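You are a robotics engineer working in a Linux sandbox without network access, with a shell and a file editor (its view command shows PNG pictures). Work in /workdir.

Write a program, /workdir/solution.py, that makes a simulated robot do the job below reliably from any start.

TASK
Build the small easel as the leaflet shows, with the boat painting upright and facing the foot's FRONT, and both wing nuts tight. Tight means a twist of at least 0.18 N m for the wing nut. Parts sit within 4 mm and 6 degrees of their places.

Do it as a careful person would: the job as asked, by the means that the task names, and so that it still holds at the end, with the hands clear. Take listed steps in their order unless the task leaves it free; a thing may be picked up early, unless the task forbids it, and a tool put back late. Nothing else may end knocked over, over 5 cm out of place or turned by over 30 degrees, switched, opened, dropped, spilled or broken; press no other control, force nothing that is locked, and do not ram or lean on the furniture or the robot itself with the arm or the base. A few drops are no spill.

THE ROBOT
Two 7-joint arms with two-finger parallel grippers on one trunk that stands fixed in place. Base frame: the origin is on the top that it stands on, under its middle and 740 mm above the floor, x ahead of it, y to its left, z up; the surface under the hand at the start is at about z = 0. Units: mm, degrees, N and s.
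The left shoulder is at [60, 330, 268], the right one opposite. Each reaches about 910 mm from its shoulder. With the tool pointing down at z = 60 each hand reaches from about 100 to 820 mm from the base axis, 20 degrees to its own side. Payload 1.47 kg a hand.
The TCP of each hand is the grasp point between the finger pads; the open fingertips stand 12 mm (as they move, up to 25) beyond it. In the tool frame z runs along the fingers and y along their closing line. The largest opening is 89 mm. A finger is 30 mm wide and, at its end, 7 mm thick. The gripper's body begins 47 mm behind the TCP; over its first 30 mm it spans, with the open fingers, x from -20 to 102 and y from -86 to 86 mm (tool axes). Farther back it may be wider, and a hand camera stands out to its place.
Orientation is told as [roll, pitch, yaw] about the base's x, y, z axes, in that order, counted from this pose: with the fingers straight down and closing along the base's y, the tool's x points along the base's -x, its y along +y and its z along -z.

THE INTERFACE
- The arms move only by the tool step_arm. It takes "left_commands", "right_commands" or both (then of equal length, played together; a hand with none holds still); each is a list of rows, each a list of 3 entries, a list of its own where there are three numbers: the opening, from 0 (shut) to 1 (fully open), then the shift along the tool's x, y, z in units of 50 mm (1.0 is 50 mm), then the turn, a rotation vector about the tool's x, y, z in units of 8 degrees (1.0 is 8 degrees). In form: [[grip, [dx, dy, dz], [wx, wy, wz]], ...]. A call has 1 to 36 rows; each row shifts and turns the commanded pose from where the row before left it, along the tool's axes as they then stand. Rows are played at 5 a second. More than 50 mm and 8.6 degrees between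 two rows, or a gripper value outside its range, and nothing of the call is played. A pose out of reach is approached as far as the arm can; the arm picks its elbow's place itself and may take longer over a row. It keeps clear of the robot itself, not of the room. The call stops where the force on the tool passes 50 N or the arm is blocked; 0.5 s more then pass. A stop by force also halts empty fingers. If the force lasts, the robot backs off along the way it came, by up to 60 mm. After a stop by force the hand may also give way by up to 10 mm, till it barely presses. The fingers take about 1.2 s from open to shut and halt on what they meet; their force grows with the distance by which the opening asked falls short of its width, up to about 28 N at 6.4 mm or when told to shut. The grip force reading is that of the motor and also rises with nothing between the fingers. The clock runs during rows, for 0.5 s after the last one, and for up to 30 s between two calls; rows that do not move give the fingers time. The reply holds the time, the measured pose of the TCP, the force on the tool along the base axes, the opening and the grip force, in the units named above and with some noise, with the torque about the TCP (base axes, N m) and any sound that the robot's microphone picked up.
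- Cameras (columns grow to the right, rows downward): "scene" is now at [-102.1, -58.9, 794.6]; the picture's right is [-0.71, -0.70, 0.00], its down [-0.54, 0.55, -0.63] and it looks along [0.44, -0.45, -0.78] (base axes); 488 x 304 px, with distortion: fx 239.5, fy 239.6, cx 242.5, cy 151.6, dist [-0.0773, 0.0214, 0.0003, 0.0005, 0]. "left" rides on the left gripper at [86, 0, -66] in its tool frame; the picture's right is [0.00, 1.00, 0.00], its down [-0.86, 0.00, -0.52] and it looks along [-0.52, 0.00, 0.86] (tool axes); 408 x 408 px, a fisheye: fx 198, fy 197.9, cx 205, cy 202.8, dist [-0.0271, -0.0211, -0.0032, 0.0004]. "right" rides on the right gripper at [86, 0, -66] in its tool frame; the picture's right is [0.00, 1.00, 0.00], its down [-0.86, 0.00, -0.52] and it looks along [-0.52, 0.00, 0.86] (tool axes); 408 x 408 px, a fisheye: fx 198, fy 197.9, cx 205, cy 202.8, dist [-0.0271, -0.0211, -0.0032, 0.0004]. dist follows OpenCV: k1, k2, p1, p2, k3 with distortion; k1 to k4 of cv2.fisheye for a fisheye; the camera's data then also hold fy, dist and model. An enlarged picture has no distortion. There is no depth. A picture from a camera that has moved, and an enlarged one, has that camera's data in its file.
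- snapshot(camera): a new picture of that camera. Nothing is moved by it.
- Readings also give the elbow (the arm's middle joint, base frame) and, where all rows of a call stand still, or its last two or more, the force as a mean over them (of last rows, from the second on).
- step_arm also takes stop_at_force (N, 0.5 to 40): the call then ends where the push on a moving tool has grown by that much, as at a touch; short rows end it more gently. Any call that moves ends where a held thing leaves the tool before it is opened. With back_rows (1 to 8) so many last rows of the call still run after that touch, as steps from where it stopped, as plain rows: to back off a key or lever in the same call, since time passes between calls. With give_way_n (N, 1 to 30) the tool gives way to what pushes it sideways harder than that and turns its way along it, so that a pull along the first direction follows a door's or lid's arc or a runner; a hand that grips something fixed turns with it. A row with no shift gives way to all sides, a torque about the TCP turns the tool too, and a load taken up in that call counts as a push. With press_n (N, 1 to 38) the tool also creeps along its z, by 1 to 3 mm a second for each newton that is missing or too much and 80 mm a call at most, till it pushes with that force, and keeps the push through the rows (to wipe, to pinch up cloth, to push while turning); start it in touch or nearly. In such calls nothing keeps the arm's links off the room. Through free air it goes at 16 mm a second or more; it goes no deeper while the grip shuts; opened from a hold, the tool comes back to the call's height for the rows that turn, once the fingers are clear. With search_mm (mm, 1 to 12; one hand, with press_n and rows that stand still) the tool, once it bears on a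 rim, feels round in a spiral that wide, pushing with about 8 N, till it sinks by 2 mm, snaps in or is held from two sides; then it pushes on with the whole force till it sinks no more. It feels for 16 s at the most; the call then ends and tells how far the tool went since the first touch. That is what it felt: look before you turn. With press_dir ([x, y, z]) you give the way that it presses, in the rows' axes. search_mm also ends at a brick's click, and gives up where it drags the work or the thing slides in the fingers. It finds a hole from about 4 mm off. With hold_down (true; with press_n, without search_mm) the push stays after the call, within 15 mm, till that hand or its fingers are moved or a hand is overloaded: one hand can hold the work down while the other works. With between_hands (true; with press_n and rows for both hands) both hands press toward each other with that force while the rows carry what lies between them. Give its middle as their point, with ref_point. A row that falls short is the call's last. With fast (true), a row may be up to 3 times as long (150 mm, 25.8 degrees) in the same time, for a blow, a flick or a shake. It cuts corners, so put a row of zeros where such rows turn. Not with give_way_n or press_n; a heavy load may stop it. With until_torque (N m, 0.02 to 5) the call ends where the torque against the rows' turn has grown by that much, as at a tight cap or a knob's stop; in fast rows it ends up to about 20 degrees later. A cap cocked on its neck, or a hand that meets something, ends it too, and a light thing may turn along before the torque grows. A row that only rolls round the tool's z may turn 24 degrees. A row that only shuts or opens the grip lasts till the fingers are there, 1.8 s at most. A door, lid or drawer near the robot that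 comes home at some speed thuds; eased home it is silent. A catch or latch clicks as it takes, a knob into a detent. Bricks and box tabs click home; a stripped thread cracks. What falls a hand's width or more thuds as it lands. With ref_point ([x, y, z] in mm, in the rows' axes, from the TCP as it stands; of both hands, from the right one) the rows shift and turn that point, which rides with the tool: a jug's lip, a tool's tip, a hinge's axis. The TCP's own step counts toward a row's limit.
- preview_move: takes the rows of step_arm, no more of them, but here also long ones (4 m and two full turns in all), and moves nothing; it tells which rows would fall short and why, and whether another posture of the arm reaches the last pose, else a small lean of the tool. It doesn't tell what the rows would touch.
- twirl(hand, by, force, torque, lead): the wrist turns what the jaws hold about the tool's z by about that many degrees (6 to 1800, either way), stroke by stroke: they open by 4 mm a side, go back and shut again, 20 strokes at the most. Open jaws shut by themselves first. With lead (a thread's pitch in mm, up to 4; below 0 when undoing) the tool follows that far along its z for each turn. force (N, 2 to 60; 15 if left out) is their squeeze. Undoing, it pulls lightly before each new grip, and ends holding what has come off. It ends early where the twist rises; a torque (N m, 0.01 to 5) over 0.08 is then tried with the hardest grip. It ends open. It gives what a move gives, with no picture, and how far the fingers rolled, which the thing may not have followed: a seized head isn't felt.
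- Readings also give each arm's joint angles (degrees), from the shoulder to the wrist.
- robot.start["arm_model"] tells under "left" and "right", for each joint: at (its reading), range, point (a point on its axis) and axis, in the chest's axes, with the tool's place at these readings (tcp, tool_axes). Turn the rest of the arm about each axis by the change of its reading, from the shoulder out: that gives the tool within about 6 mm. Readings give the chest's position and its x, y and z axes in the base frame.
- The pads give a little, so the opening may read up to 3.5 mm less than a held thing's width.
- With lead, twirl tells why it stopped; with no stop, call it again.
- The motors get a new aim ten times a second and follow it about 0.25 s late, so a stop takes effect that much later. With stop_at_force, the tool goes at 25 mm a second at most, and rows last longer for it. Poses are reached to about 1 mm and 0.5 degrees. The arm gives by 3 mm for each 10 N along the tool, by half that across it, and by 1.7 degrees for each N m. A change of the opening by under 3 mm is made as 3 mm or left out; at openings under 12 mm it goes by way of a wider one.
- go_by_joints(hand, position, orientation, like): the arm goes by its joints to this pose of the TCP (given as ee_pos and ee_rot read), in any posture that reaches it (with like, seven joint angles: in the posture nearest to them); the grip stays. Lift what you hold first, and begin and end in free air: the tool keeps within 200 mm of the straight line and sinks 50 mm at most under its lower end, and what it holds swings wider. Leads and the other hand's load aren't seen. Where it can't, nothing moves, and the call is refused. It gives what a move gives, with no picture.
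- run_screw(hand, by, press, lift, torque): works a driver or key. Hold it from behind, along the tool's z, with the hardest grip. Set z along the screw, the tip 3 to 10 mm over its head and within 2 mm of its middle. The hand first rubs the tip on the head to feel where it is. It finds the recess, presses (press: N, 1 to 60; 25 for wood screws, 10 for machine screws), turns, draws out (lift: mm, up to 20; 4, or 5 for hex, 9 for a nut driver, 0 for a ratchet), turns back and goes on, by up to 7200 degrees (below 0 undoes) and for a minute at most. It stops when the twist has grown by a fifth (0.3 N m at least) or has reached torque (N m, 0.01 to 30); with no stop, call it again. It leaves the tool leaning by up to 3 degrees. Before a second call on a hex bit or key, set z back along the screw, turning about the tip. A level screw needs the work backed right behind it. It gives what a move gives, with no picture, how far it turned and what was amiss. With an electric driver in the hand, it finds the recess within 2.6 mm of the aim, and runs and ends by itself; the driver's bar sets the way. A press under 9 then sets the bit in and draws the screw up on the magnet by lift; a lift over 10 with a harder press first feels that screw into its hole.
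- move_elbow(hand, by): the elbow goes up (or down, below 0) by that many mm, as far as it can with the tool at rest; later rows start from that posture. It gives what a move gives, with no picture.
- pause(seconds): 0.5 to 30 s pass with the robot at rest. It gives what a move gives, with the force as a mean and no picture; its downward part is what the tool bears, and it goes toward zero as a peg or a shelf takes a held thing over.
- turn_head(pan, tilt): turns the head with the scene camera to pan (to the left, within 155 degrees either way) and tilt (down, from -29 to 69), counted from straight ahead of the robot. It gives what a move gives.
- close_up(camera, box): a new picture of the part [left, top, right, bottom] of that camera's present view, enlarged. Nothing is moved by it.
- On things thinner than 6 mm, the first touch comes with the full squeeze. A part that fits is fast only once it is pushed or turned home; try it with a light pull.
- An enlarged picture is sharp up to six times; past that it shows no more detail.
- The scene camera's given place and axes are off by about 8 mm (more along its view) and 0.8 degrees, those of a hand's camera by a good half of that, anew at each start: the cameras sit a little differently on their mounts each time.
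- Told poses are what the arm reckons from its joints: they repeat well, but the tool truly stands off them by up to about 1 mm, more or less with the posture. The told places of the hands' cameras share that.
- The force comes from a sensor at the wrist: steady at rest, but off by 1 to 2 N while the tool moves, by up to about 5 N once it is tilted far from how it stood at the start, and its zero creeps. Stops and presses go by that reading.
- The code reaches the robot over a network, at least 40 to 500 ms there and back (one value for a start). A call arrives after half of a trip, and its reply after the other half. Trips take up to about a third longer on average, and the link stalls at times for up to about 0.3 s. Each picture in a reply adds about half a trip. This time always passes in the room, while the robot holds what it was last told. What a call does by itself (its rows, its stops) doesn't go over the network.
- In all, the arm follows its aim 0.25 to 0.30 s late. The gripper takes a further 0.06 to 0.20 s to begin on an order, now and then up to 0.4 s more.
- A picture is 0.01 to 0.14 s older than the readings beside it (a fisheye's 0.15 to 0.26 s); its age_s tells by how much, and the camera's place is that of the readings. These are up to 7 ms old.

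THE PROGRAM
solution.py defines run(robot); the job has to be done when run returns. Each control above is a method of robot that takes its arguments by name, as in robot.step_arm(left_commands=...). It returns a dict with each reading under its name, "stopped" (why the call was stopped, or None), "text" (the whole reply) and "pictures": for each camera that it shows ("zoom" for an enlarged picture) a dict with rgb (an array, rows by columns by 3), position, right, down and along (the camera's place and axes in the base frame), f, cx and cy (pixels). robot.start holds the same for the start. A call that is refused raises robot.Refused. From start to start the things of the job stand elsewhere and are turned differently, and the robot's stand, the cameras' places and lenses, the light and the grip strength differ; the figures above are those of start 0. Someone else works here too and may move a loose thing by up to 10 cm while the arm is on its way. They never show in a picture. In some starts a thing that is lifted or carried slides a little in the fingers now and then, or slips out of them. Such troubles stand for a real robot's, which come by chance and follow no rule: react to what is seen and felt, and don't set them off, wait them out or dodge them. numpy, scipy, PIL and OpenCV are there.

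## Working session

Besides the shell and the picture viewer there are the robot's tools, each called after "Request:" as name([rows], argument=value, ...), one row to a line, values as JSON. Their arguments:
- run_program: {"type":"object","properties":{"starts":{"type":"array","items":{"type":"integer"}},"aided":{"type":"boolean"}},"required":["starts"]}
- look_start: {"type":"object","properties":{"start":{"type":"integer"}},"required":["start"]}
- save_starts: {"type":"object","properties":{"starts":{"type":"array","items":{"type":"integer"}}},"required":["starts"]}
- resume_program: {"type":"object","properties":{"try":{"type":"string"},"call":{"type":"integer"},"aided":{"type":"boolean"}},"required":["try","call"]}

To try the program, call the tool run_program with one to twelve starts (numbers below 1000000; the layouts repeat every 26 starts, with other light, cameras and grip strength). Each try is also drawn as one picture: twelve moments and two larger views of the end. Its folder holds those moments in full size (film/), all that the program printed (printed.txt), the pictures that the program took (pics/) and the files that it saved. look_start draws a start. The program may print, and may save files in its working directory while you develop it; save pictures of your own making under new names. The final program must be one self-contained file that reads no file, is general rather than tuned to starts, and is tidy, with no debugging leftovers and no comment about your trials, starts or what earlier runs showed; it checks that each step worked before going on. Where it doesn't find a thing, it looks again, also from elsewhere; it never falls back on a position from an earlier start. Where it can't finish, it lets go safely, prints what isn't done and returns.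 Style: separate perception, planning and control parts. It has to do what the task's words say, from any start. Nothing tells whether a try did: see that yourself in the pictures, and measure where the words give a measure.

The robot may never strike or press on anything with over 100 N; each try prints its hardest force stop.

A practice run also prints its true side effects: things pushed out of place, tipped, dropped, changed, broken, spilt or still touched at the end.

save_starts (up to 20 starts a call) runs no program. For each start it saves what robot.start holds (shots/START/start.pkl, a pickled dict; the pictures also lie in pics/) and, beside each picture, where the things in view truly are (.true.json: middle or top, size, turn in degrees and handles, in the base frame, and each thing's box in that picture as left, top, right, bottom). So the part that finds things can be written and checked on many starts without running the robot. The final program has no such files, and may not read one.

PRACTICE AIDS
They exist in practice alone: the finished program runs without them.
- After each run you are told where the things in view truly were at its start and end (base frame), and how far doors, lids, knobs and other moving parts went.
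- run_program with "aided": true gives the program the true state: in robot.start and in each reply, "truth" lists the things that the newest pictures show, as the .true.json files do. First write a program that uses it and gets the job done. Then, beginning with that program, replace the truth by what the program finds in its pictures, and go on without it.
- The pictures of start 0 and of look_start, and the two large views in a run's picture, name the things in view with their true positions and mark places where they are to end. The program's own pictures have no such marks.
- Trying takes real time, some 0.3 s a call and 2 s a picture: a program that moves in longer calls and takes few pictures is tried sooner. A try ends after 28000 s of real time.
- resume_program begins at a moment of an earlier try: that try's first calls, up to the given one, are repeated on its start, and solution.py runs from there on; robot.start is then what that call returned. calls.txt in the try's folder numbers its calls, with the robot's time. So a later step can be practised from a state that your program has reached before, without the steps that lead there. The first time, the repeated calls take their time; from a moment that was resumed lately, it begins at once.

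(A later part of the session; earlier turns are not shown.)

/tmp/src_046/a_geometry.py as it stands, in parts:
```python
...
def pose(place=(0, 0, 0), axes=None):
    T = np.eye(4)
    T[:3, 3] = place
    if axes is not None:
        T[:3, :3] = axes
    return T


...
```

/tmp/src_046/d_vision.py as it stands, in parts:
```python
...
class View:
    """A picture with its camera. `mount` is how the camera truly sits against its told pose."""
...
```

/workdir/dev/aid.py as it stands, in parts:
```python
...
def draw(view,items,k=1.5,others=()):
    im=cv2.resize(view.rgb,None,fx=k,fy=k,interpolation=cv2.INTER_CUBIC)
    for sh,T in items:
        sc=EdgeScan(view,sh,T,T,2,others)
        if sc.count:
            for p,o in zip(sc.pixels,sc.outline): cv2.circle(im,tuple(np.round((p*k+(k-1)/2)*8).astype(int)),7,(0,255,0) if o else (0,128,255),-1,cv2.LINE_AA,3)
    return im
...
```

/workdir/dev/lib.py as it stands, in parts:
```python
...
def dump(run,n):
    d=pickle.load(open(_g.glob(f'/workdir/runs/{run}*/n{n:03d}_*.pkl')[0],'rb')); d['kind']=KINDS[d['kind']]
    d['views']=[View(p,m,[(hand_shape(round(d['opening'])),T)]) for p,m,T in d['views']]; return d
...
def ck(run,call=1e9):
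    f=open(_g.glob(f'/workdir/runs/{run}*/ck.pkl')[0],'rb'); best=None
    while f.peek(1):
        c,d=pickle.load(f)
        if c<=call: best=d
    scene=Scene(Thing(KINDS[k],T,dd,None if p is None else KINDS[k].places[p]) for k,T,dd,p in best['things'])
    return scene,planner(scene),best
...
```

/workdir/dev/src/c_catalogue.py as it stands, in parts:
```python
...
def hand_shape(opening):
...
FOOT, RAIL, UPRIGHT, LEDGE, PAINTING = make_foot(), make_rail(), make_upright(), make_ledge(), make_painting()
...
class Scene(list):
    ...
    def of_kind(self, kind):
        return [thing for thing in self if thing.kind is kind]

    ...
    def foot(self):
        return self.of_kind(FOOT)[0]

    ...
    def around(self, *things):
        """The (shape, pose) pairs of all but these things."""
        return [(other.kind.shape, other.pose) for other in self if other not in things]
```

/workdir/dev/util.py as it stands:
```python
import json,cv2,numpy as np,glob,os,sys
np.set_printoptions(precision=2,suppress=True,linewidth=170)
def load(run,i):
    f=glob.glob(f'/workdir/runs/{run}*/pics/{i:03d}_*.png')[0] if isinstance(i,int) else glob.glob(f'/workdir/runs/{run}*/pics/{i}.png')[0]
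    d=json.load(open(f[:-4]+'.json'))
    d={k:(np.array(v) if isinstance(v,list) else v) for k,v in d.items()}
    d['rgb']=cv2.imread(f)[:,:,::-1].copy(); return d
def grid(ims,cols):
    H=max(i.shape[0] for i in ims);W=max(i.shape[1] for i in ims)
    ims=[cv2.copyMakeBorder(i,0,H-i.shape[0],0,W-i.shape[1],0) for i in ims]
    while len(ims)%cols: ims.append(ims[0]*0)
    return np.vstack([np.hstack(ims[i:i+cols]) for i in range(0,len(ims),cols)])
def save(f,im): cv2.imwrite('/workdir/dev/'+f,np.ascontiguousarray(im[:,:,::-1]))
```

View /tmp/m.png

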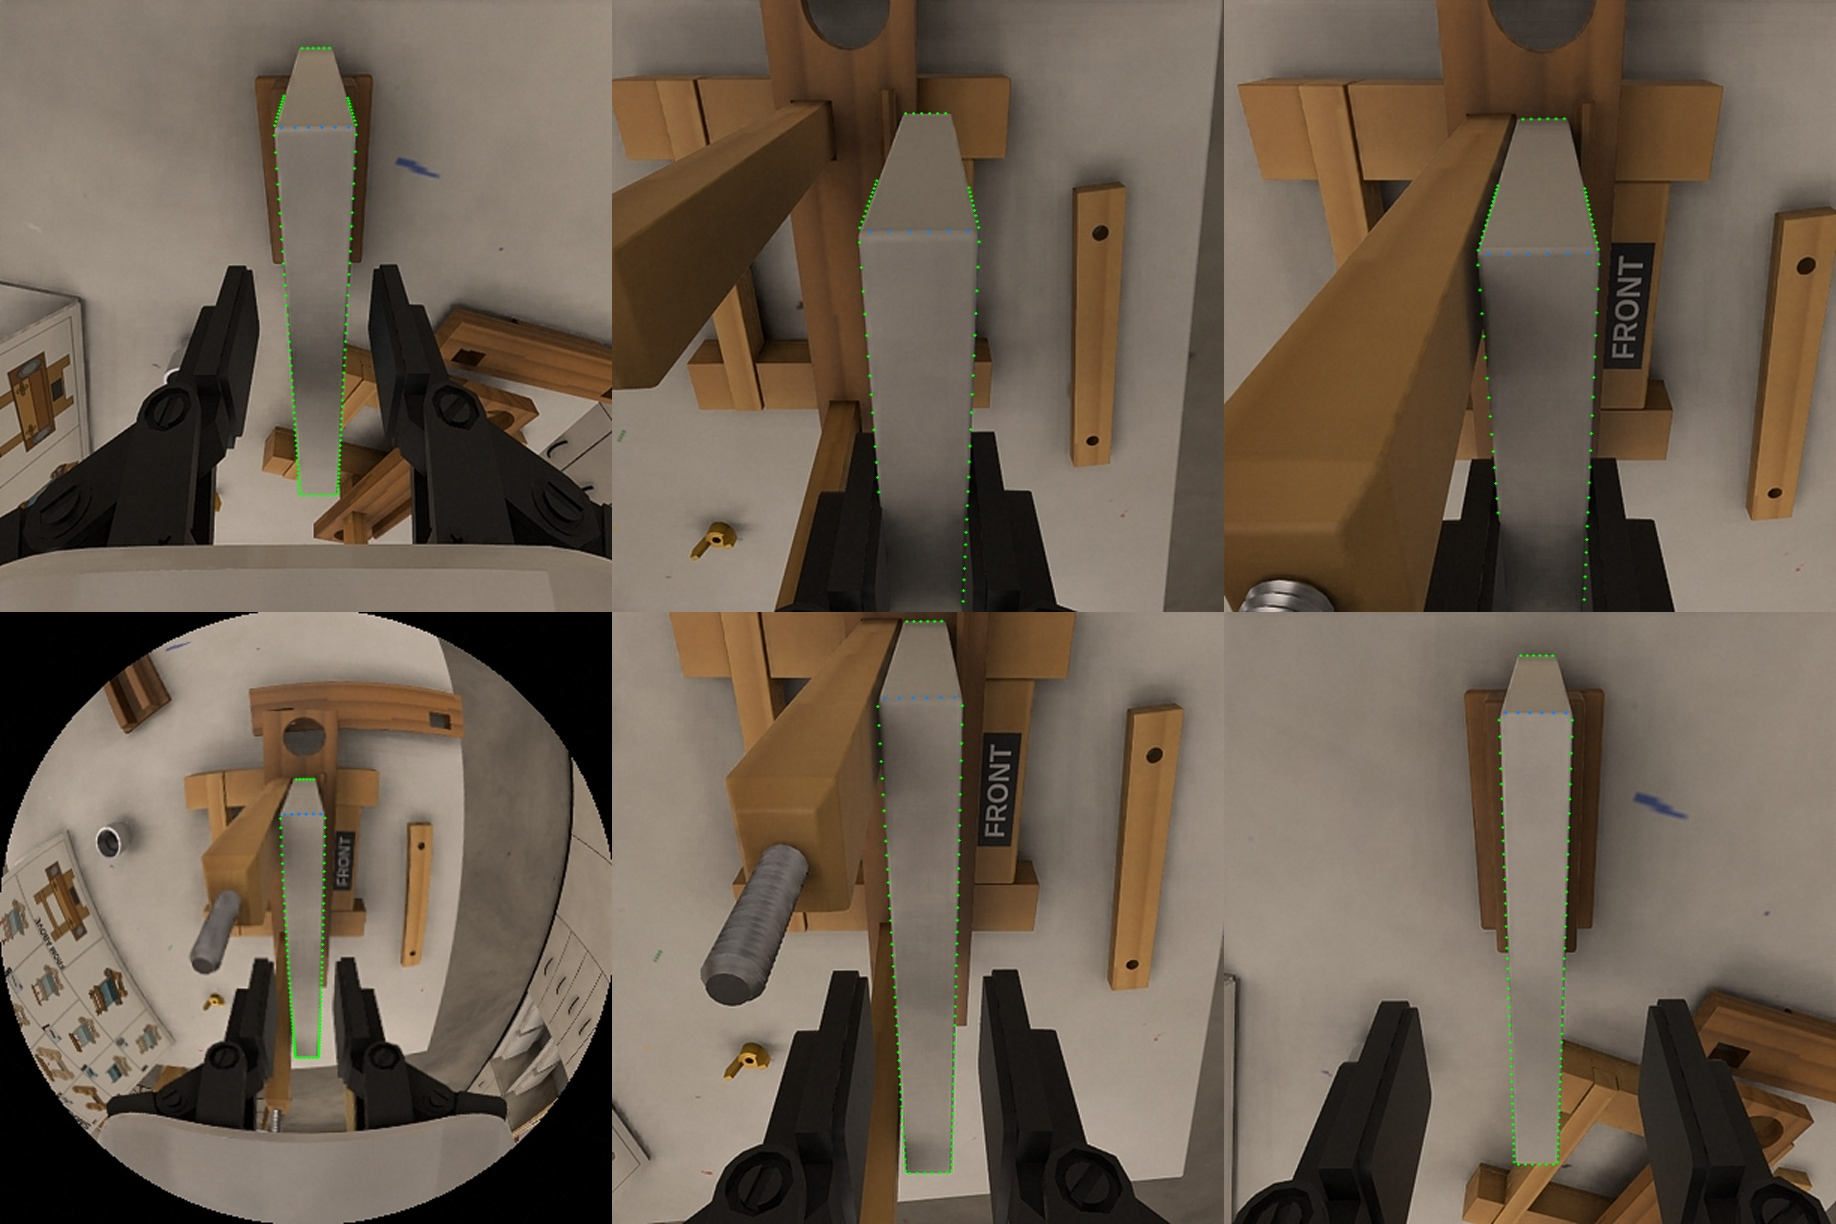

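```bash
cd /workdir/runs; grep -n "" 052_start142/log.txt | sed -n '/plan head rail/,$p' | grep -v "stroke\|tighten\|\[(" | cut -c1-170 | head -70; ls 052_start142 | grep -v pkl | tail -42 | tr '\n' ' '
```

```text
134:[594] plan head rail 0.0 0.14 46 [10. 54.  0. 60.  0. 66. 57.] [ 8. 11.  0. 92.  0. 76. 62.]
135:[602] sight#63 head rail sup 1.00 n 296 [ 0.18  0.05 -0.36 -0.03 -0.02 -0.05]
136:[608] sight#64 head rail sup 1.00 n 148 [-0.37  0.18 -0.18  0.02  0.02 -0.01]
137:[610] closed 23.9 [ 0.  -0.3  0. ] [ 0.17 -0.65  0.1   0.    0.09 -0.02]
138:[622] socket#65 upright sup 0.99 n 224 [0.07 0.06 0.16 0.04 0.   0.12]
139:[622] socket#66 upright sup 0.97 n 225 [-0.5   0.28 -0.09  0.08 -0.03  0.15]
141:[624] SLID#67 head rail sup 1.00 n 75 [-0.07  0.4   2.57 -0.    0.78 -0.16]
142:resync 1.2 0.35
143:[631] down [-1.07 -0.28 -1.23 -0.1   0.58 -0.33] [-0.2 -0.2  3.9] [-0.19 -0.12  0.01] False
145:[634] hold#68 head rail sup 0.98 n 67 [ 0.5  -0.06  0.04  0.   -0.05 -0.04]
146:[639] sight#69 head rail sup 0.97 n 267 [ 0.45 -0.38 -0.38 -0.03 -0.02 -0.04]
147:[639] confirm True 0.7 0.05
148:[639] plan wing nut 0.0 0.14 26 [-17.  31.   0.  97.   0.  51. -77.] [ 15.   5.   0.  98.   0.  76. -91.]
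149:[645] sight#70 wing nut sup 0.94 n 289 [ 0.28 -0.06 -0.04 -0.    0.    0.05]
150:[651] sight#71 wing nut sup 1.00 n 153 [-0.11 -0.13 -0.12  0.01  0.   -0.08]
151:[653] closed 4.1 [-0.5 -0.3 -0.3] [ 0.59 -0.1  -0.28  0.1  -0.11  0.06]
152:[663] socket#72 upright sup 0.98 n 88 [ 0.45 -0.17 -0.98 -0.04 -0.12 -0.28]
154:[665] hold#73 wing nut sup 0.98 n 63 [-0.3  -0.57 -0.08  0.01  0.05  0.  ]
155:[670] down [ 0.2  -0.49  0.91  0.01 -0.05 -0.09] [ 0.2 -0.6 -0.4] [ 0.02 -0.03  0.03] True
157:[671] hold#74 wing nut sup 0.96 n 66 [-0.   -0.38  0.19 -0.02  0.09  0.03]
183:[751] sight#75 wing nut sup 0.94 n 251 [ 1.33  1.46 -0.13 -0.   -0.   -2.28]
184:[751] confirm True 1.98 2.28
185:[751] plan wing nut 0.0 0.59 26 [ 55.  10.   0. 129.   0.  41. -45.] [  2.  19.   0.  80.   0.  81. -84.]
186:[759] sight#76 wing nut sup 0.98 n 300 [-0.27 -0.03 -0.07 -0.    0.01  0.12]
187:[765] sight#77 wing nut sup 1.00 n 150 [-0.14 -0.13 -0.09 -0.01 -0.    0.08]
188:[767] closed 4.1 [ 0.  -0.8 -0.2] [-0.29  0.39  0.27 -0.01 -0.19  0.12]
189:[778] socket#78 upright sup 1.00 n 85 [-0.52 -0.93 -0.03  0.05  0.07  0.  ]
191:[780] hold#79 wing nut sup 0.98 n 64 [-0.04 -0.47  0.07 -0.02  0.08  0.02]
192:[785] down [ 0.18  0.8  -0.12  0.22  0.08  0.18] [-0.7 -1.   5.4] [0.13 0.05 0.02] False
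194:[788] hold#80 wing nut sup 0.98 n 63 [ 0.27 -0.15  0.37 -0.04  0.03 -0.02]
221:[870] sight#81 wing nut sup 0.42 n 139 [ 0.22  0.47 -0.01 -0.01  0.   -6.84]
222:[870] confirm False 0.0 0.0
223:final back rail 4 0.89 568 [-0.4  0.1 -0.  -0.2 -0.1  0.3] False
224:final ledge 4 0.9 847 [ 0.2  0.1 -0.   0.  -0.1  0. ] False
225:final upright 4 0.86 370 [ 0.4  0.  -0.1  0.   0.  -0.6] False
226:final head rail 4 0.92 576 [-0.3 -0.2  0.2 -0.1 -0.   0.6] False
227:final upright 4 0.87 385 [-0.  -0.2  0.  -0.1  0.1 -0.3] False
228:final wing nut 4 0.86 622 [  0.5   0.1  -5.3  -0.    0.  110.4] False
229:final wing nut 4 0.87 630 [ -0.2   0.   -5.2  -0.    0.  132.1] False
230:final canvas clamp 4 0.9 609 [ 0.1 -0.1  0.  -0.1 -0.1 -0.1] False
231:final painting 4 0.73 351 [-0.6 -0.3  1.2 -0.3  0.1  0.5] False
232:[882] plan dipper cup 1.0 1.3 59 [-15.   7.   0. 132.  24.  65.  32.] [-12.  35.   0.  88.  33.  65.  66.]
233:[889] sight#82 dipper cup sup 0.85 n 259 [ 0.78 -0.28 -0.2  -0.   -0.01 -2.01]
234:[895] sight#83 dipper cup sup 0.94 n 145 [-0.16  0.02  0.25  0.01 -0.   -2.16]
235:[897] closed 35.6 [-0.2 -0.9  0. ] [ 0.72 -0.9   0.1  -1.22 -0.09 -1.92]
236:[905] socket#84 ledge sup 0.89 n 139 [ 2.53  0.84  0.23  0.05 -0.04  0.76]
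238:[907] hold#85 dipper cup sup 0.91 n 138 [-0.41 -0.07 -0.07  0.04 -0.04  0.  ]
239:[912] down [-0.12 -0.68  1.38 -0.25  0.11  0.  ] [ 0.  -0.4  0.5] [ 0.18 -0.01  0.01] True
241:[913] SLID#86 dipper cup sup 0.77 n 111 [-0.29  0.04  0.08 -0.26  1.55  0.  ]
242:[918] sight#87 dipper cup sup 0.86 n 224 [-0.65  0.54  0.39  0.01 -0.01 -1.38]
243:[918] confirm True 0.93 1.38
244:[918] plan dipper cup 1.0 1.45 59 [ 75.  12.   0. 124.  -3.  74.  -5.] [ 32.  29.   0.  96. -24.  75. -42.]
245:[928] sight#88 dipper cup sup 0.87 n 263 [-0.27  0.49 -0.14  0.    0.01 -0.  ]
246:[934] sight#89 dipper cup sup 0.93 n 142 [ 0.31 -0.93 -0.23 -0.02  0.01 -0.71]
247:[936] closed 34.4 [-0.1 -1.4  0.6] [ 0.84 -0.7  -0.21 -0.53  0.13 -0.7 ]
248:[947] socket#90 ledge sup 1.00 n 349 [-0.19 -0.38  0.1  -0.02 -0.04  0.09]
250:[949] hold#91 dipper cup sup 0.93 n 125 [-0.37 -0.41  0.01 -0.17 -0.12  0.01]
251:[953] down [ 0.4   0.45 -0.04 -0.03 -0.08 -0.1 ] [-0.1 -1.4  1. ] [0.18 0.03 0.04] True
253:[954] hold#92 dipper cup sup 0.71 n 104 [ 0.22  0.22  0.01 -0.11 -0.02 -0.01]
254:[959] sight#93 dipper cup sup 0.82 n 223 [ 0.47  0.51 -0.1   0.01 -0.01  0.23]
255:[959] confirm True 0.7 0.23
256:final back rail 4 0.89 560 [-0.4  0.2  0.1 -0.2 -0.1  0.3] False
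257:final ledge 4 0.86 653 [ 0.2  0.3 -0.  -0.1 -0.1  0. ] False
258:final upright 4 0.87 406 [ 0.6 -0.2 -0.1 -0.1  0.1 -0.4] False
259:final head rail 4 0.94 590 [-0.2  0.2  0.2 -0.1 -0.   0.8] False
260:final upright 4 0.93 410 [-0.1  0.2  0.  -0.1  0.1 -0.1] False
261:final wing nut 4 0.85 617 [  0.7   0.3  -5.2  -0.    0.  110.4] False
262:final wing nut 4 0.84 636 [ -0.2   0.7  -5.1  -0.    0.  132.7] False
263:final dipper cup 4 0.86 279 [ 0.4 -0.8 -0.1  0.1  0.  -0. ] False
264:final dipper cup 4 0.85 295 [ 0.9  0.7 -0.1 -0.   0.1 -0. ] False
n055_sight.jpg n056_sight.jpg n057_sight.jpg n058_socket.jpg n059_socket.jpg n060_SLID.jpg n061_hold.jpg n062_sight.jpg n063_sight.jpg n064_sight.jpg n065_socket.jpg n066_socket.jpg n067_SLID.jpg n068_hold.jpg n069_sight.jpg n070_sight.jpg n071_sight.jpg n072_socket.jpg n073_hold.jpg n074_hold.jpg n075_sight.jpg n076_sight.jpg n077_sight.jpg n078_socket.jpg n079_hold.jpg n080_hold.jpg n081_sight.jpg n082_sight.jpg n083_sight.jpg n084_socket.jpg n085_hold.jpg n086_SLID.jpg n087_sight.jpg n088_sight.jpg n089_sight.jpg n090_socket.jpg n091_hold.jpg n092_hold.jpg n093_sight.jpg pics printed.txt solution.py 
```

```bash
cd /workdir/dev; cat >> lib.py <<'E'
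def kept(run,call=None):
    fs=sorted(_g.glob(f'/workdir/runs/{run}*/k*_inspect.pkl')); f=fs[-1] if call is None else [f for f in fs if int(os.path.basename(f)[1:5])<=call][-1]
    d=pickle.load(open(f,'rb')); scene,pl,c=ck(run,d['call'])
    return scene,[View(p,m,[(hand_shape(round(d['opening'])),T)]) for p,m,T in d['views']]
E
python - <<'E'
from lib import *
ims=[]
for c in (890,None):
    scene,vs=kept('052_start142',c)
    P=scene.of_kind(PAINTING)[0]
    ims+=[draw(v,[(PAINTING.shape,scene.foot.pose@P.place)],1,scene.around(P)) for v in vs[1::2]]
ims+=[cv2.resize(cv2.imread('/workdir/runs/052_start142/'+f+'.jpg')[:,:612,::-1],(408,408)) for f in ('n081_sight','n084_socket','n087_sight','n093_sight')]
save('o.png',grid(ims,4))
E
```

```text
(no output)
```

View /workdir/dev/o.png

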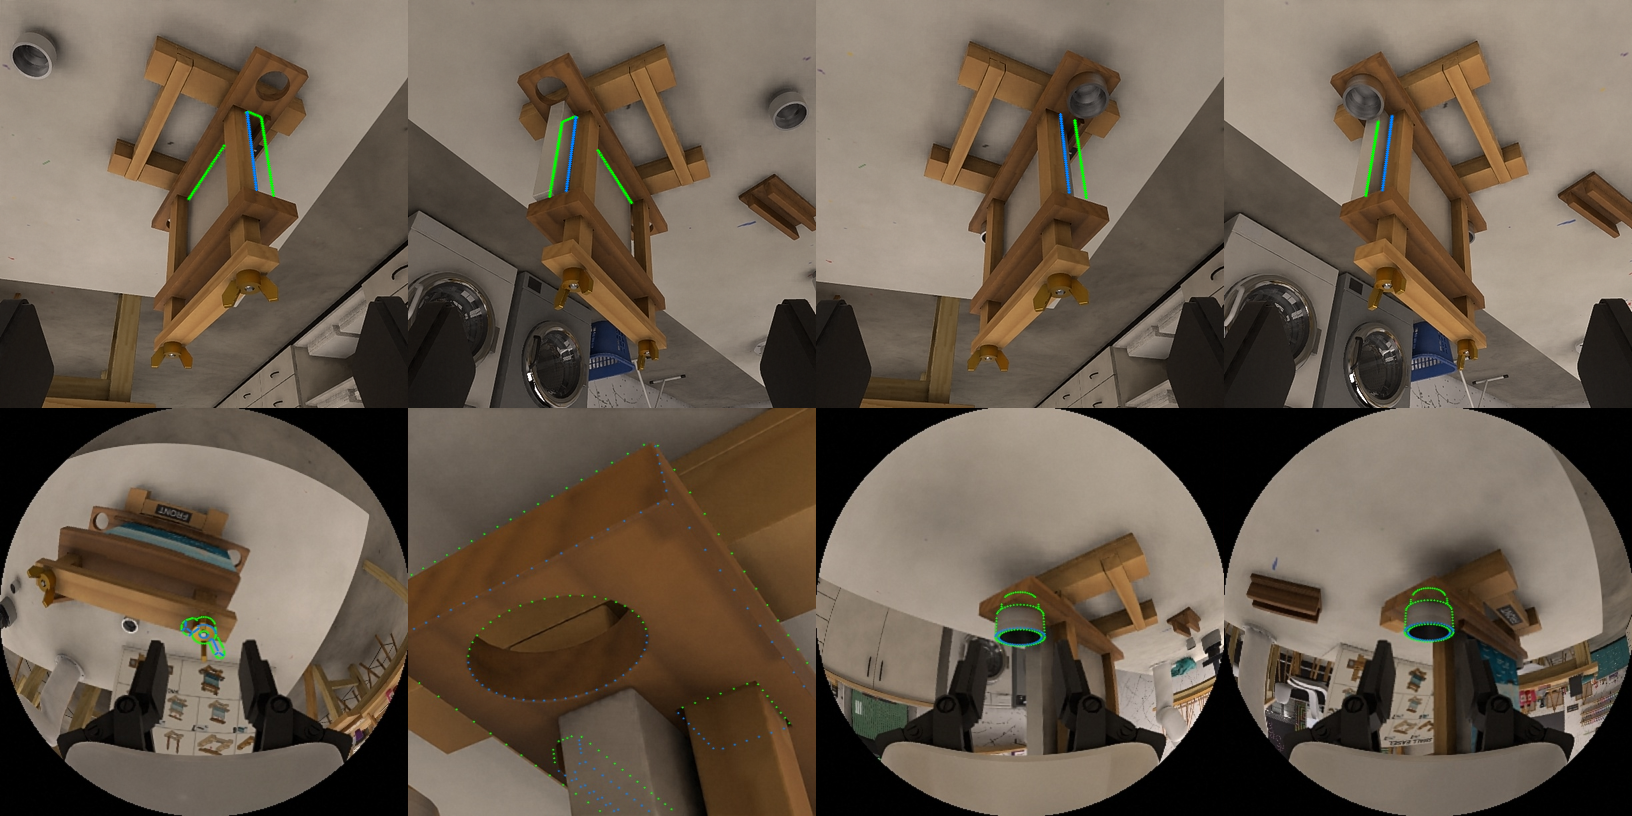

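```bash
cd /workdir/dev; python - <<'E'
from lib import *
scene,vs=kept('052_start142',890)
P=scene.of_kind(PAINTING)[0]
ims=[]
for n in (55,56,58,60,62,63,69,70,75,76):
    d=dump('052_start142',n)
    sc,_,_=ck('052_start142',{55:551,56:558,58:580,60:581,62:594,63:602,69:639,70:645,75:751,76:759}[n])
    v=d['views'][0]; v.blockers=[]
    ims.append(draw(v,[(PAINTING.shape,sc.foot.pose@P.place)],1.2))
    cv2.putText(ims[-1],str(n),(5,25),0,.8,(255,255,0),2)
save('o.png',grid(ims,4))
E
```

```text
(no output)
```

View /workdir/dev/o.png

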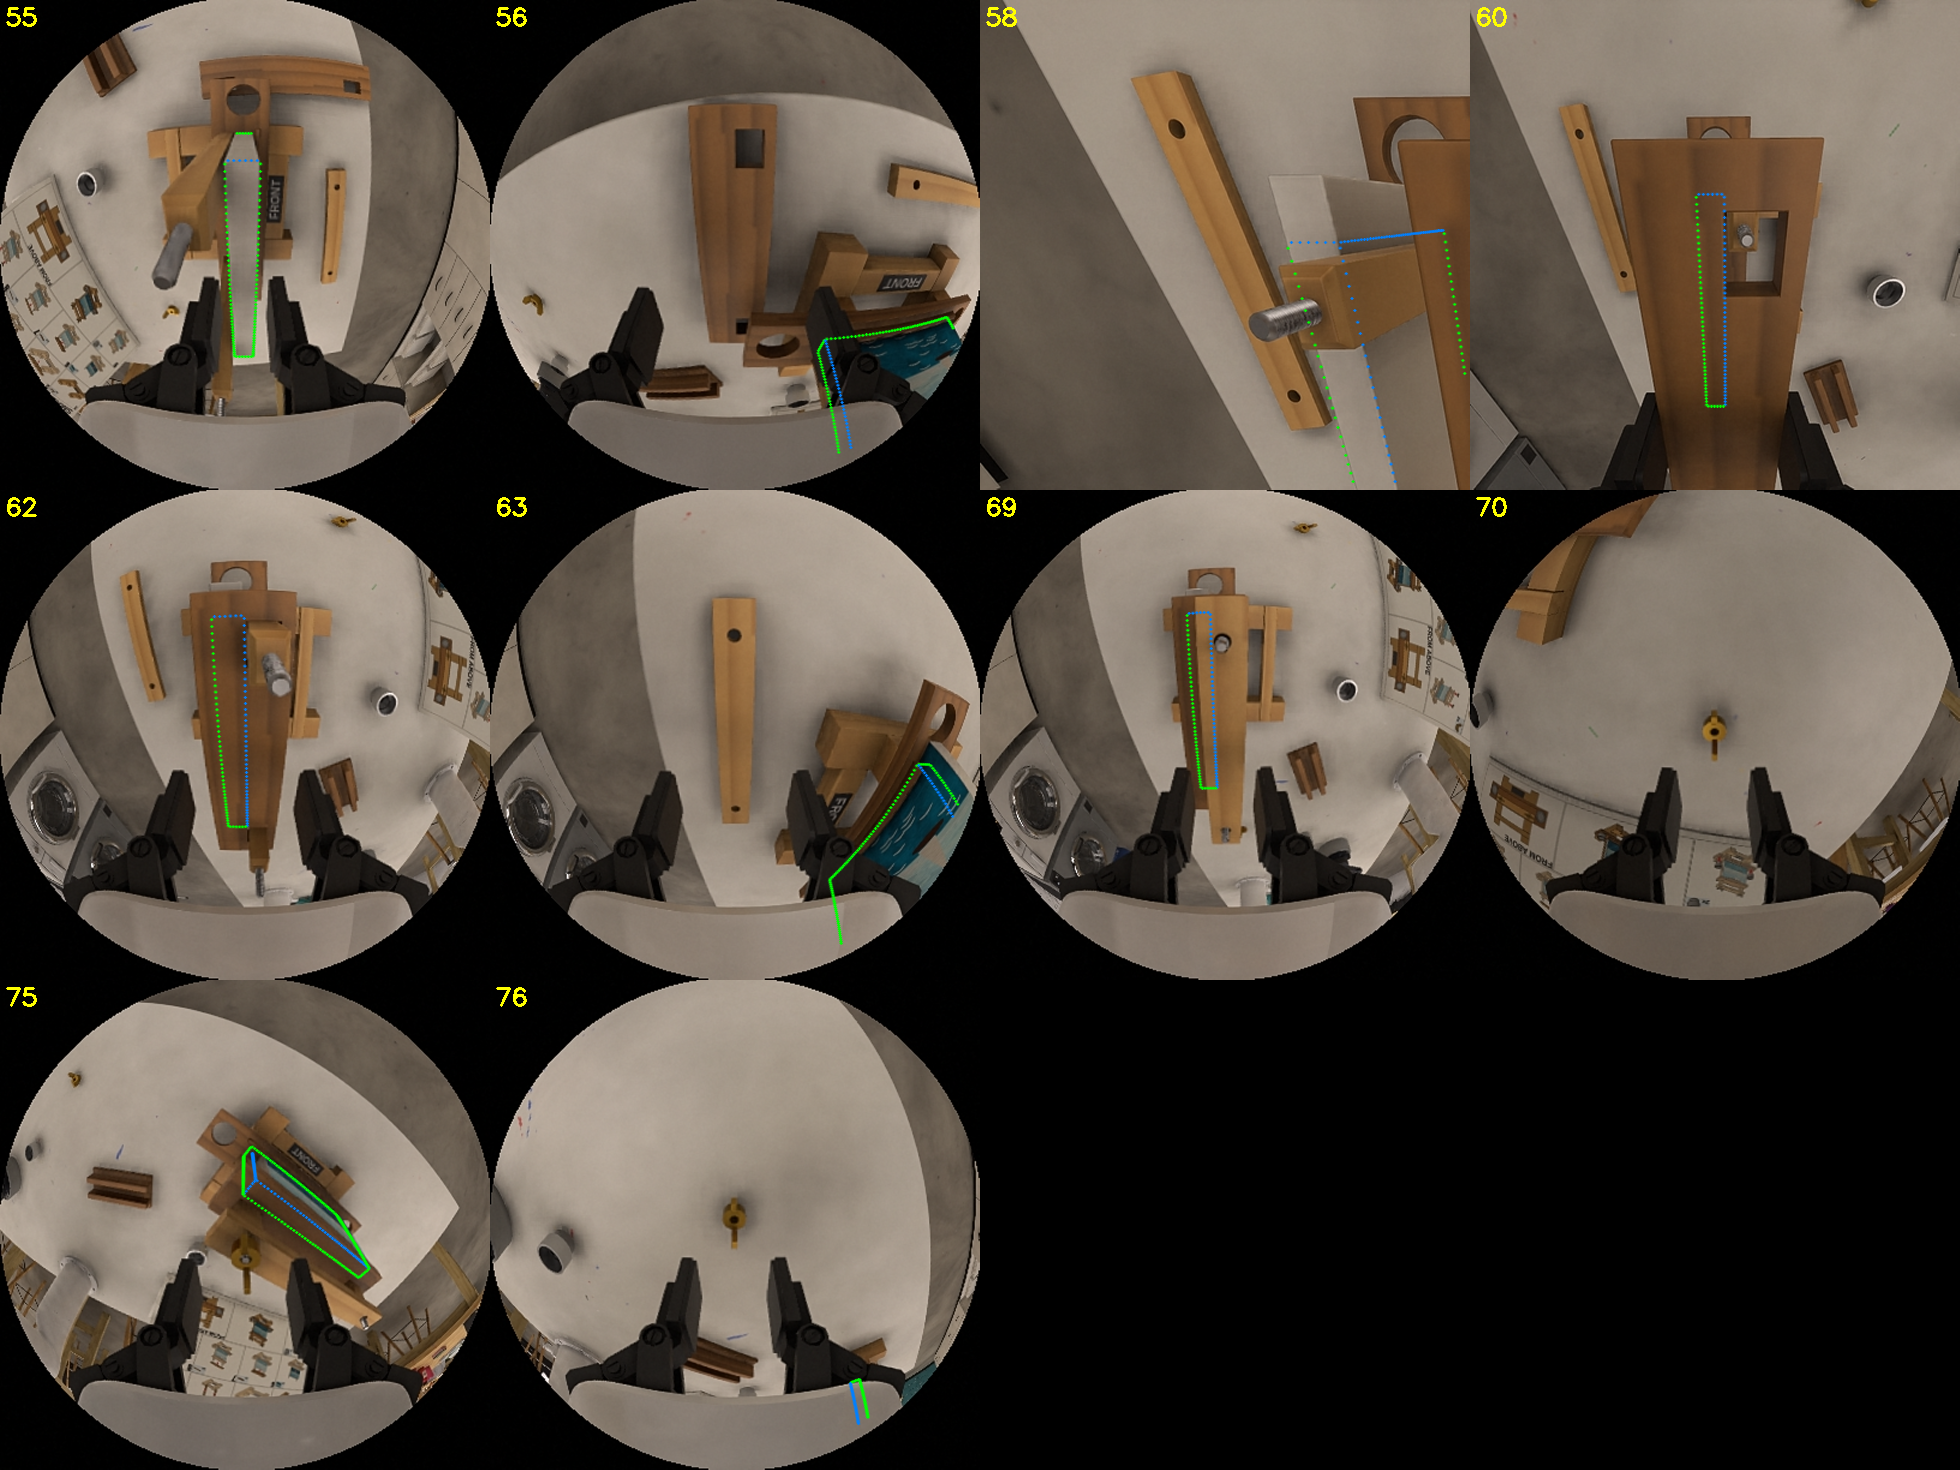

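```bash
cd /workdir/dev; cat src/a_geometry.py src/f_kinematics.py; sed -n 1,187p src/b_shapes.py
```

```text
import contextlib
import functools
import itertools
from dataclasses import dataclass, field, replace

import cv2
import numpy as np
from scipy.optimize import least_squares
from scipy.sparse.csgraph import dijkstra
from scipy.spatial import ConvexHull
from scipy.spatial.transform import Rotation

# ======================================================================================
# Geometry. Poses are 4 x 4 matrices; lengths are in mm and angles in degrees.
# ======================================================================================

X, Y, Z = np.eye(3)
TOOL_DOWN = np.diag([-1.0, 1.0, -1.0])


def unit(v):
    v = np.asarray(v, float)
    return v / (np.linalg.norm(v, axis=-1, keepdims=True) + 1e-12)


def pose(place=(0, 0, 0), axes=None):
    T = np.eye(4)
    T[:3, 3] = place
    if axes is not None:
        T[:3, :3] = axes
    return T


def shift(x=0.0, y=0.0, z=0.0):
    return pose((x, y, z))


def turn(axis, degrees=1.0):
    return pose(axes=Rotation.from_rotvec(np.asarray(axis, float) * degrees, degrees=True).as_matrix())


def inverse(T):
    return pose(-T[:3, :3].T @ T[:3, 3], T[:3, :3].T)


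def apply(T, points):
    return np.asarray(points, float) @ T[:3, :3].T + T[:3, 3]


def rotation_vector(T):
    return Rotation.from_matrix(T[:3, :3]).as_rotvec(degrees=True)


def twist_pose(twist):
    """The pose for a small motion given as three shifts and a rotation vector."""
    return pose(twist[:3], turn(twist[3:])[:3, :3])


def pose_twist(T):
    return np.r_[T[:3, 3], rotation_vector(T)]


def apart(A, B):
    """The distance and the angle between two poses."""
    return np.linalg.norm(A[:3, 3] - B[:3, 3]), np.linalg.norm(rotation_vector(inverse(A) @ B))


def between(A, B, share):
    place = A[:3, 3] + share * (B[:3, 3] - A[:3, 3])
    return pose(place, (A @ turn(rotation_vector(inverse(A) @ B), share))[:3, :3])


def bearing(v):
    return np.degrees(np.arctan2(v[1], v[0]))


def box(x0, x1, y0, y1, z0, z1):
    return np.array([sorted((x0, x1)), sorted((y0, y1)), sorted((z0, z1))], float)


def box_corners(b):
    return np.array(list(itertools.product(*b)))


def both_sides(*boxes):
    """The boxes and their mirror images about x = 0."""
    return list(boxes) + [box(*-b[0], *b[1], *b[2]) for b in boxes]


def ring(radius, z, x=0.0, y=0.0, count=16):
    a = np.arange(count) * 2 * np.pi / count
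    return np.c_[x + radius * np.cos(a), y + radius * np.sin(a), np.full(count, z)]


# ======================================================================================
# Planning, part 1: the arm's kinematics
# ======================================================================================

class Chain:
    """Forward and inverse kinematics of one arm, for many postures at once."""

    def __init__(self, readings, hand):
        model = readings['arm_model'][hand]
        chest = pose(readings['chest position'], np.array(readings['chest axes']).T)
        self.reference = np.array(model['at'], float)
        self.limits = np.array(model['range'], float)
        self.points = apply(chest, model['point'])
        self.axes = unit(np.array(model['axis']) @ chest[:3, :3].T)
        tool_axes = Rotation.from_matrix(np.array(model['tool_axes']).T).as_matrix()
        self.tool = chest @ pose(model['tcp'], tool_axes)
        self.skew = np.array([np.cross(np.eye(3), axis) for axis in self.axes])
        self.shoulder = self.points[1]
        self.side = np.sign(self.axes[0, 2])

    def forward(self, postures):
        """The tool's poses, and each joint's place and axis."""
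        angles = np.radians(np.atleast_2d(postures) - self.reference)
        count = len(angles)
        R, t = np.tile(np.eye(3), (count, 1, 1)), np.zeros((count, 3))
        places, axes = np.empty((2, count, 7, 3))
        for k, (point, skew) in enumerate(zip(self.points, self.skew)):
            places[:, k], axes[:, k] = R @ point + t, R @ self.axes[k]
            a = angles[:, k, None, None]
            R = R @ (np.eye(3) + np.sin(a) * skew + (1 - np.cos(a)) * (skew @ skew))
            t = places[:, k] - R @ point
        tools = np.tile(np.eye(4), (count, 1, 1))
        tools[:, :3, :3], tools[:, :3, 3] = R @ self.tool[:3, :3], R @ self.tool[:3, 3] + t
        return tools, places, axes

    def solve(self, goals, seeds, rounds=40):
        """Postures near the seeds that reach the goals, the third joint kept; and which ones do."""
        q = np.atleast_2d(seeds).astype(float)
        goals = np.broadcast_to(goals, (len(q), 4, 4))
        error = np.zeros((len(q), 6))
        busy = np.arange(len(q))
        for _ in range(rounds):
            tools, places, axes = self.forward(q[busy])
            twist = Rotation.from_matrix(goals[busy, :3, :3] @ tools[:, :3, :3].transpose(0, 2, 1)).as_rotvec()
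            error[busy] = np.c_[(goals[busy, :3, 3] - tools[:, :3, 3]) / 300, twist]
            J = np.concatenate([np.cross(axes, tools[:, None, :3, 3] - places) / 300, axes], 2)
            J[:, 2] = 0
            size = np.linalg.norm(error[busy], axis=1)
            damping = (1e-4 + 0.05 * size ** 2)[:, None, None] * np.eye(6)
            step = J @ np.linalg.solve(J.transpose(0, 2, 1) @ J + damping, error[busy, :, None])
            q[busy] += np.degrees(np.clip(step[..., 0], -0.5, 0.5))
            busy = busy[size > 1e-4]
            if not len(busy):
                break
        return q, np.linalg.norm(error, axis=1) < 1e-3

    def links(self, postures):
        """The room that the links take; their housings and struts stand out to one side."""
        _, places, axes = self.forward(postures)
        shoulder, elbow, wrist = places[:, 1], places[:, 3], places[:, 5]
        upper, fore = (axes[:, k] * np.sign(np.sum(axes[:, k] * way, 1))[:, None]
                       for k, way in ((2, elbow - shoulder), (4, wrist - elbow)))
        inward = axes * self.side
        waist, knee, strut = shoulder + 135 * upper, wrist - 245 * fore, -68 * inward[:, 3]
        links = [(shoulder, shoulder + 75 * inward[:, 1]), (waist, waist - 60 * inward[:, 1]), (waist, shoulder + 250 * upper),
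                 (elbow, elbow + strut), (elbow + strut, knee + strut), (knee + strut, knee), (knee, wrist),
                 (wrist - 110 * fore, wrist - 42 * inward[:, 5])]
        return capsules(*(np.concatenate(ends) for ends in zip(*links)), 48)

    def roll(self, posture):
        """The last joint's angle, counted so that it rises as the tool turns about its z."""
        tools, _, axes = self.forward(posture)
        return posture[6] * np.sign(axes[0, 6] @ tools[0, :3, 2])

    def slack(self, postures):
        """How far each posture is from the nearest joint limit, the elbow's aside."""
        return np.delete(np.minimum(postures - self.limits[:, 0], self.limits[:, 1] - postures), 3, -1).min(-1)

    def seeds(self, goals, swivel=0.0):
        """Rough elbow-up postures for the goals, with the wrist bent either way."""
        goals = np.reshape(goals, (-1, 4, 4))
        wrists = goals[:, :3, 3] - 247 * goals[:, :3, 2] - self.shoulder
        side = self.side
        q = np.tile([0.0, 10, swivel, 100, 0, 60, 0], (len(goals), 1))
        q[:, 0] = side * np.degrees(np.arctan2(wrists[:, 1], wrists[:, 0])) - swivel
        span = np.clip(np.linalg.norm(wrists, axis=1), 150, 635)
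        q[:, 3] = 157 - 2 * np.degrees(np.arcsin(span / 650)) + 46
        q[:, 1] = 100 - np.degrees(np.arcsin(np.clip(wrists[:, 2] / span, -1, 1))) - 0.55 * q[:, 3]
        _, _, axes = self.forward(q)
        forearm, hinge, aim = side * axes[:, 4], axes[:, 5], goals[:, :3, 2]
        q[:, 4] = side * np.degrees(np.arctan2(np.sum(aim * hinge, 1), np.sum(aim * np.cross(hinge, forearm), 1)))
        q[:, 5] = np.degrees(np.arccos(np.clip(np.sum(aim * forearm, 1), -1, 1)))
        other = q.copy()
        other[:, 4] -= 180 * np.where(q[:, 4] > 0, 1, -1)
        other[:, 5] *= -1
        q = np.stack([q, other], 1).reshape(-1, 7)
        left = self.forward(q)[0][:, :3, :3].transpose(0, 2, 1) @ np.repeat(goals[:, :3, :3], 2, 0)
        q[:, 6] = side * np.degrees(np.arctan2(left[:, 1, 0], left[:, 0, 0]))
        return q

    def postures(self, goals, swivel=0.0):
        """For each goal two postures, and which of them reach it."""
        goals = np.reshape(goals, (-1, 4, 4))
        q, reached = self.solve(np.repeat(goals, 2, 0), self.seeds(goals, swivel))
        return ((q + 180) % 360 - 180).reshape(-1, 2, 7), reached.reshape(-1, 2)


# ======================================================================================
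# Shapes: what the things look like and how much room they take
# ======================================================================================

@dataclass
class Boxes:
    """Rounded boxes, each with a frame, half sizes and a radius by which it is swollen."""

    frames: np.ndarray
    halves: np.ndarray
    radii: np.ndarray

    @classmethod
    def of(cls, boxes, frame=np.eye(4), radius=0.0):
        boxes = np.reshape(boxes, (-1, 3, 2))
        frames = np.reshape([frame @ pose(middle) for middle in boxes.mean(2)], (-1, 4, 4))
        return cls(frames, (boxes[..., 1] - boxes[..., 0]) / 2, np.full(len(boxes), float(radius)))

    def __add__(self, other):
        return Boxes(*(np.concatenate(pair) for pair in zip(vars(self).values(), vars(other).values())))

    def __getitem__(self, rows):
        return Boxes(*(values[rows] for values in vars(self).values()))

    def at(self, poses, swell=0.0):
        """A copy of the boxes at each of the poses."""
        poses = np.reshape(poses, (-1, 1, 4, 4))
        return Boxes((poses @ self.frames).reshape(-1, 4, 4), np.tile(self.halves, (len(poses), 1)),
                     np.tile(self.radii + swell, len(poses)))

    def gaps(self, other, horizon=40.0):
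        """For each box the least distance to any of the others, by the test of separating axes."""
        offsets = np.einsum('mnk,nkj->mnj', self.frames[:, None, :3, 3] - other.frames[:, :3, 3], other.frames[:, :3, :3])
        rough = np.linalg.norm(np.maximum(np.abs(offsets) - other.halves, 0), axis=2) - other.radii
        mine, theirs = np.nonzero(rough < horizon + (np.linalg.norm(self.halves, axis=1) + self.radii)[:, None])
        a, b, t = other.halves[theirs], self.halves[mine], offsets[mine, theirs]
        R = other.frames[theirs, :3, :3].transpose(0, 2, 1) @ self.frames[mine, :3, :3]
        size = np.abs(R)
        by_first = np.abs(t) - a - np.einsum('kij,kj->ki', size, b)
        by_second = np.abs(np.einsum('ki,kij->kj', t, R)) - b - np.einsum('ki,kij->kj', a, size)
        u, v = [1, 2, 0], [2, 0, 1]
        by_edges = (np.abs(t[:, v, None] * R[:, u] - t[:, u, None] * R[:, v])
                    - a[:, u, None] * size[:, v] - a[:, v, None] * size[:, u]
                    - b[:, None, u] * size[:, :, v] - b[:, None, v] * size[:, :, u])
        by_edges = np.where(size < 0.999, by_edges / np.sqrt(np.maximum(1 - R * R, 1e-6)), -np.inf)
        found = np.c_[by_first, by_second, by_edges.reshape(-1, 9)].max(1) - self.radii[mine] - other.radii[theirs]
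        least = np.full(len(self.radii), horizon)
        np.minimum.at(least, mine, found)
        return least


def capsules(starts, ends, radius):
    along = unit(ends - starts)
    across = unit(np.cross(along, [0.3, 0.5, 0.81]))
    frames = np.tile(np.eye(4), (len(starts), 1, 1))
    frames[:, :3] = np.stack([across, np.cross(along, across), along, (starts + ends) / 2], -1)
    return Boxes(frames, np.outer(np.linalg.norm(ends - starts, axis=1) / 2, Z), np.full(len(starts), float(radius)))


class Shape:
    """Convex solids, with points along their edges for matching against pictures.

    A row of `edges` holds a point, its tangent, the normals of the two faces that meet
    there, its kind, and whether it is of a warm colour, as `warm` stood when it was added.
    """

    RIDGE, GROOVE, ROUND, PRINT = range(4)

    def __init__(self, spacing=2.5, warm=True):
        self.spacing, self.warm = spacing, warm
        self.edges = np.zeros((0, 14))
        self.solids = []
        self.planes = []
        self.boxes = Boxes.of([])

    @classmethod
    def of(cls, boxes):
        shape = cls()
        for frame, half in zip(boxes.frames, boxes.halves + boxes.radii[:, None]):
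            shape.add_solid(box_corners(np.c_[-half, half]), frame)
        return shape

    def add_solid(self, corners, frame=np.eye(4)):
        self.boxes += Boxes.of(np.c_[np.min(corners, 0), np.max(corners, 0)], frame)
        corners = apply(frame, corners)
        self.solids.append(corners)
        self.planes.append(np.unique(ConvexHull(corners).equations.round(5), axis=0))
        return self

    def add_line(self, a, b, first, second, kind=RIDGE):
        a, b = np.asarray(a, float), np.asarray(b, float)
        length = np.linalg.norm(b - a)
        count = int(np.clip(length / self.spacing, min(length / 1.5, 6), 45))
        if length > 2.5:
            inset = min(1.5, length / 4) / length
            points = a + np.linspace(inset, 1 - inset, count)[:, None] * (b - a)
            rest = np.r_[unit(b - a), unit(first), unit(second), kind, self.warm and kind != self.PRINT]
            self.edges = np.vstack([self.edges, np.c_[points, np.tile(rest, (count, 1))]])
        return self

    def add_blocks(self, blocks, holes=()):
        """The union of the boxes in `blocks`, less the boxes in `holes`."""
        cuts = [np.unique([b[k] for b in list(blocks) + list(holes)]) for k in range(3)]
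        middles = np.stack(np.meshgrid(*[(c[1:] + c[:-1]) / 2 for c in cuts], indexing='ij'), -1)

        def within(boxes):
            return sum(((middles > b[:, 0]) & (middles < b[:, 1])).all(-1) for b in boxes) > 0

        filled = np.pad(within(blocks) & ~np.bool_(within(holes)), 1)
        for k in range(3):
            i, j = (k + 1) % 3, (k + 2) % 3
            cells = filled.transpose(i, j, k)
            for a, b in itertools.product(range(len(cuts[i])), range(len(cuts[j]))):
                around = [tuple(cells[a:a + 2, b:b + 2, c + 1].ravel()) for c in range(len(cuts[k]) - 1)]
                for quarters, run in itertools.groupby(enumerate(around), key=lambda item: item[1]):
                    if sum(quarters) % 2:
                        run = [c for c, _ in run]
                        ridge = sum(quarters) == 1
                        odd = quarters.index(ridge)
                        sign = 1 if ridge else -1
                        ends = np.zeros((2, 3))
                        ends[:, i], ends[:, j], ends[:, k] = cuts[i][a], cuts[j][b], cuts[k][[run[0], run[-1] + 1]]
                        self.add_line(*ends, np.eye(3)[i] * sign * (1 - odd // 2 * 2),
                                      np.eye(3)[j] * sign * (1 - odd % 2 * 2), self.RIDGE if ridge else self.GROOVE)
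        for b in blocks:
            self.add_solid(box_corners(b))
        return self

    def add_circle(self, radius, z, facing, outward=1, x=0.0, y=0.0):
        """The rim where a level face (facing up: 1, down: -1) meets a round wall."""
        count = int(np.clip(radius * 5, 16, 48))
        radial = ring(1, 0, count=count)
        rows = np.c_[ring(radius, z, x, y, count), np.cross(Z, radial), np.tile(Z * facing, (count, 1)),
                     radial * outward, np.tile([self.RIDGE, self.warm], (count, 1))]
        self.edges = np.vstack([self.edges, rows])
        return self

    def add_cylinder(self, radius, z0, z1, rims=(-1, 1), solid=True):
        sides = ring(1, 0, count=24)
        half = turn(Z, 7.5)
        for side in sides:
            self.add_line(side * radius + Z * z0, side * radius + Z * z1,
                          apply(half, side), apply(inverse(half), side), self.ROUND)
        for facing in rims:
            self.add_circle(radius, z1 if facing > 0 else z0, facing)
        return self.add_solid(np.vstack([ring(radius, z, count=12) for z in (z0, z1)])) if solid else self

    def add_hull(self, corners):
        hull = ConvexHull(corners)
        normals = hull.equations[:, :3]
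        for face, neighbours in enumerate(hull.neighbors):
            for k, other in enumerate(neighbours):
                if other > face and normals[face] @ normals[other] < 0.99:
                    self.add_line(*hull.points[np.delete(hull.simplices[face], k)], normals[face], normals[other])
        return self.add_solid(corners)

    def add_print(self, corners, normal):
        for a, b in zip(corners, np.roll(corners, -1, 0)):
            self.add_line(a, b, normal, normal, self.PRINT)
        return self

    def drop_edges(self, unwanted):
        self.edges = self.edges[~unwanted(*self.edges[:, :3].T)]
        return self

    @property
    def corners(self):
        return np.vstack(self.solids)

    @property
    def middle(self):
        return (self.corners.min(0) + self.corners.max(0)) / 2

    def hides(self, points, eye):
        """Which of the points lie behind a solid as seen from the eye (all in the shape's frame)."""
        hidden = np.zeros(len(points), bool)
        rays = eye - points
        for planes in self.planes:
            height = points @ planes[:, :3].T + planes[:, 3] + 0.15
            rate = rays @ planes[:, :3].T
            crossing = -height / np.where(np.abs(rate) < 1e-9, 1e-9, rate)
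            enter = np.where(rate < -1e-9, crossing, 0).max(1)
            leave = np.where(rate > -1e-9, crossing, 1).min(1)
            hidden |= enter < leave
        return hidden
```

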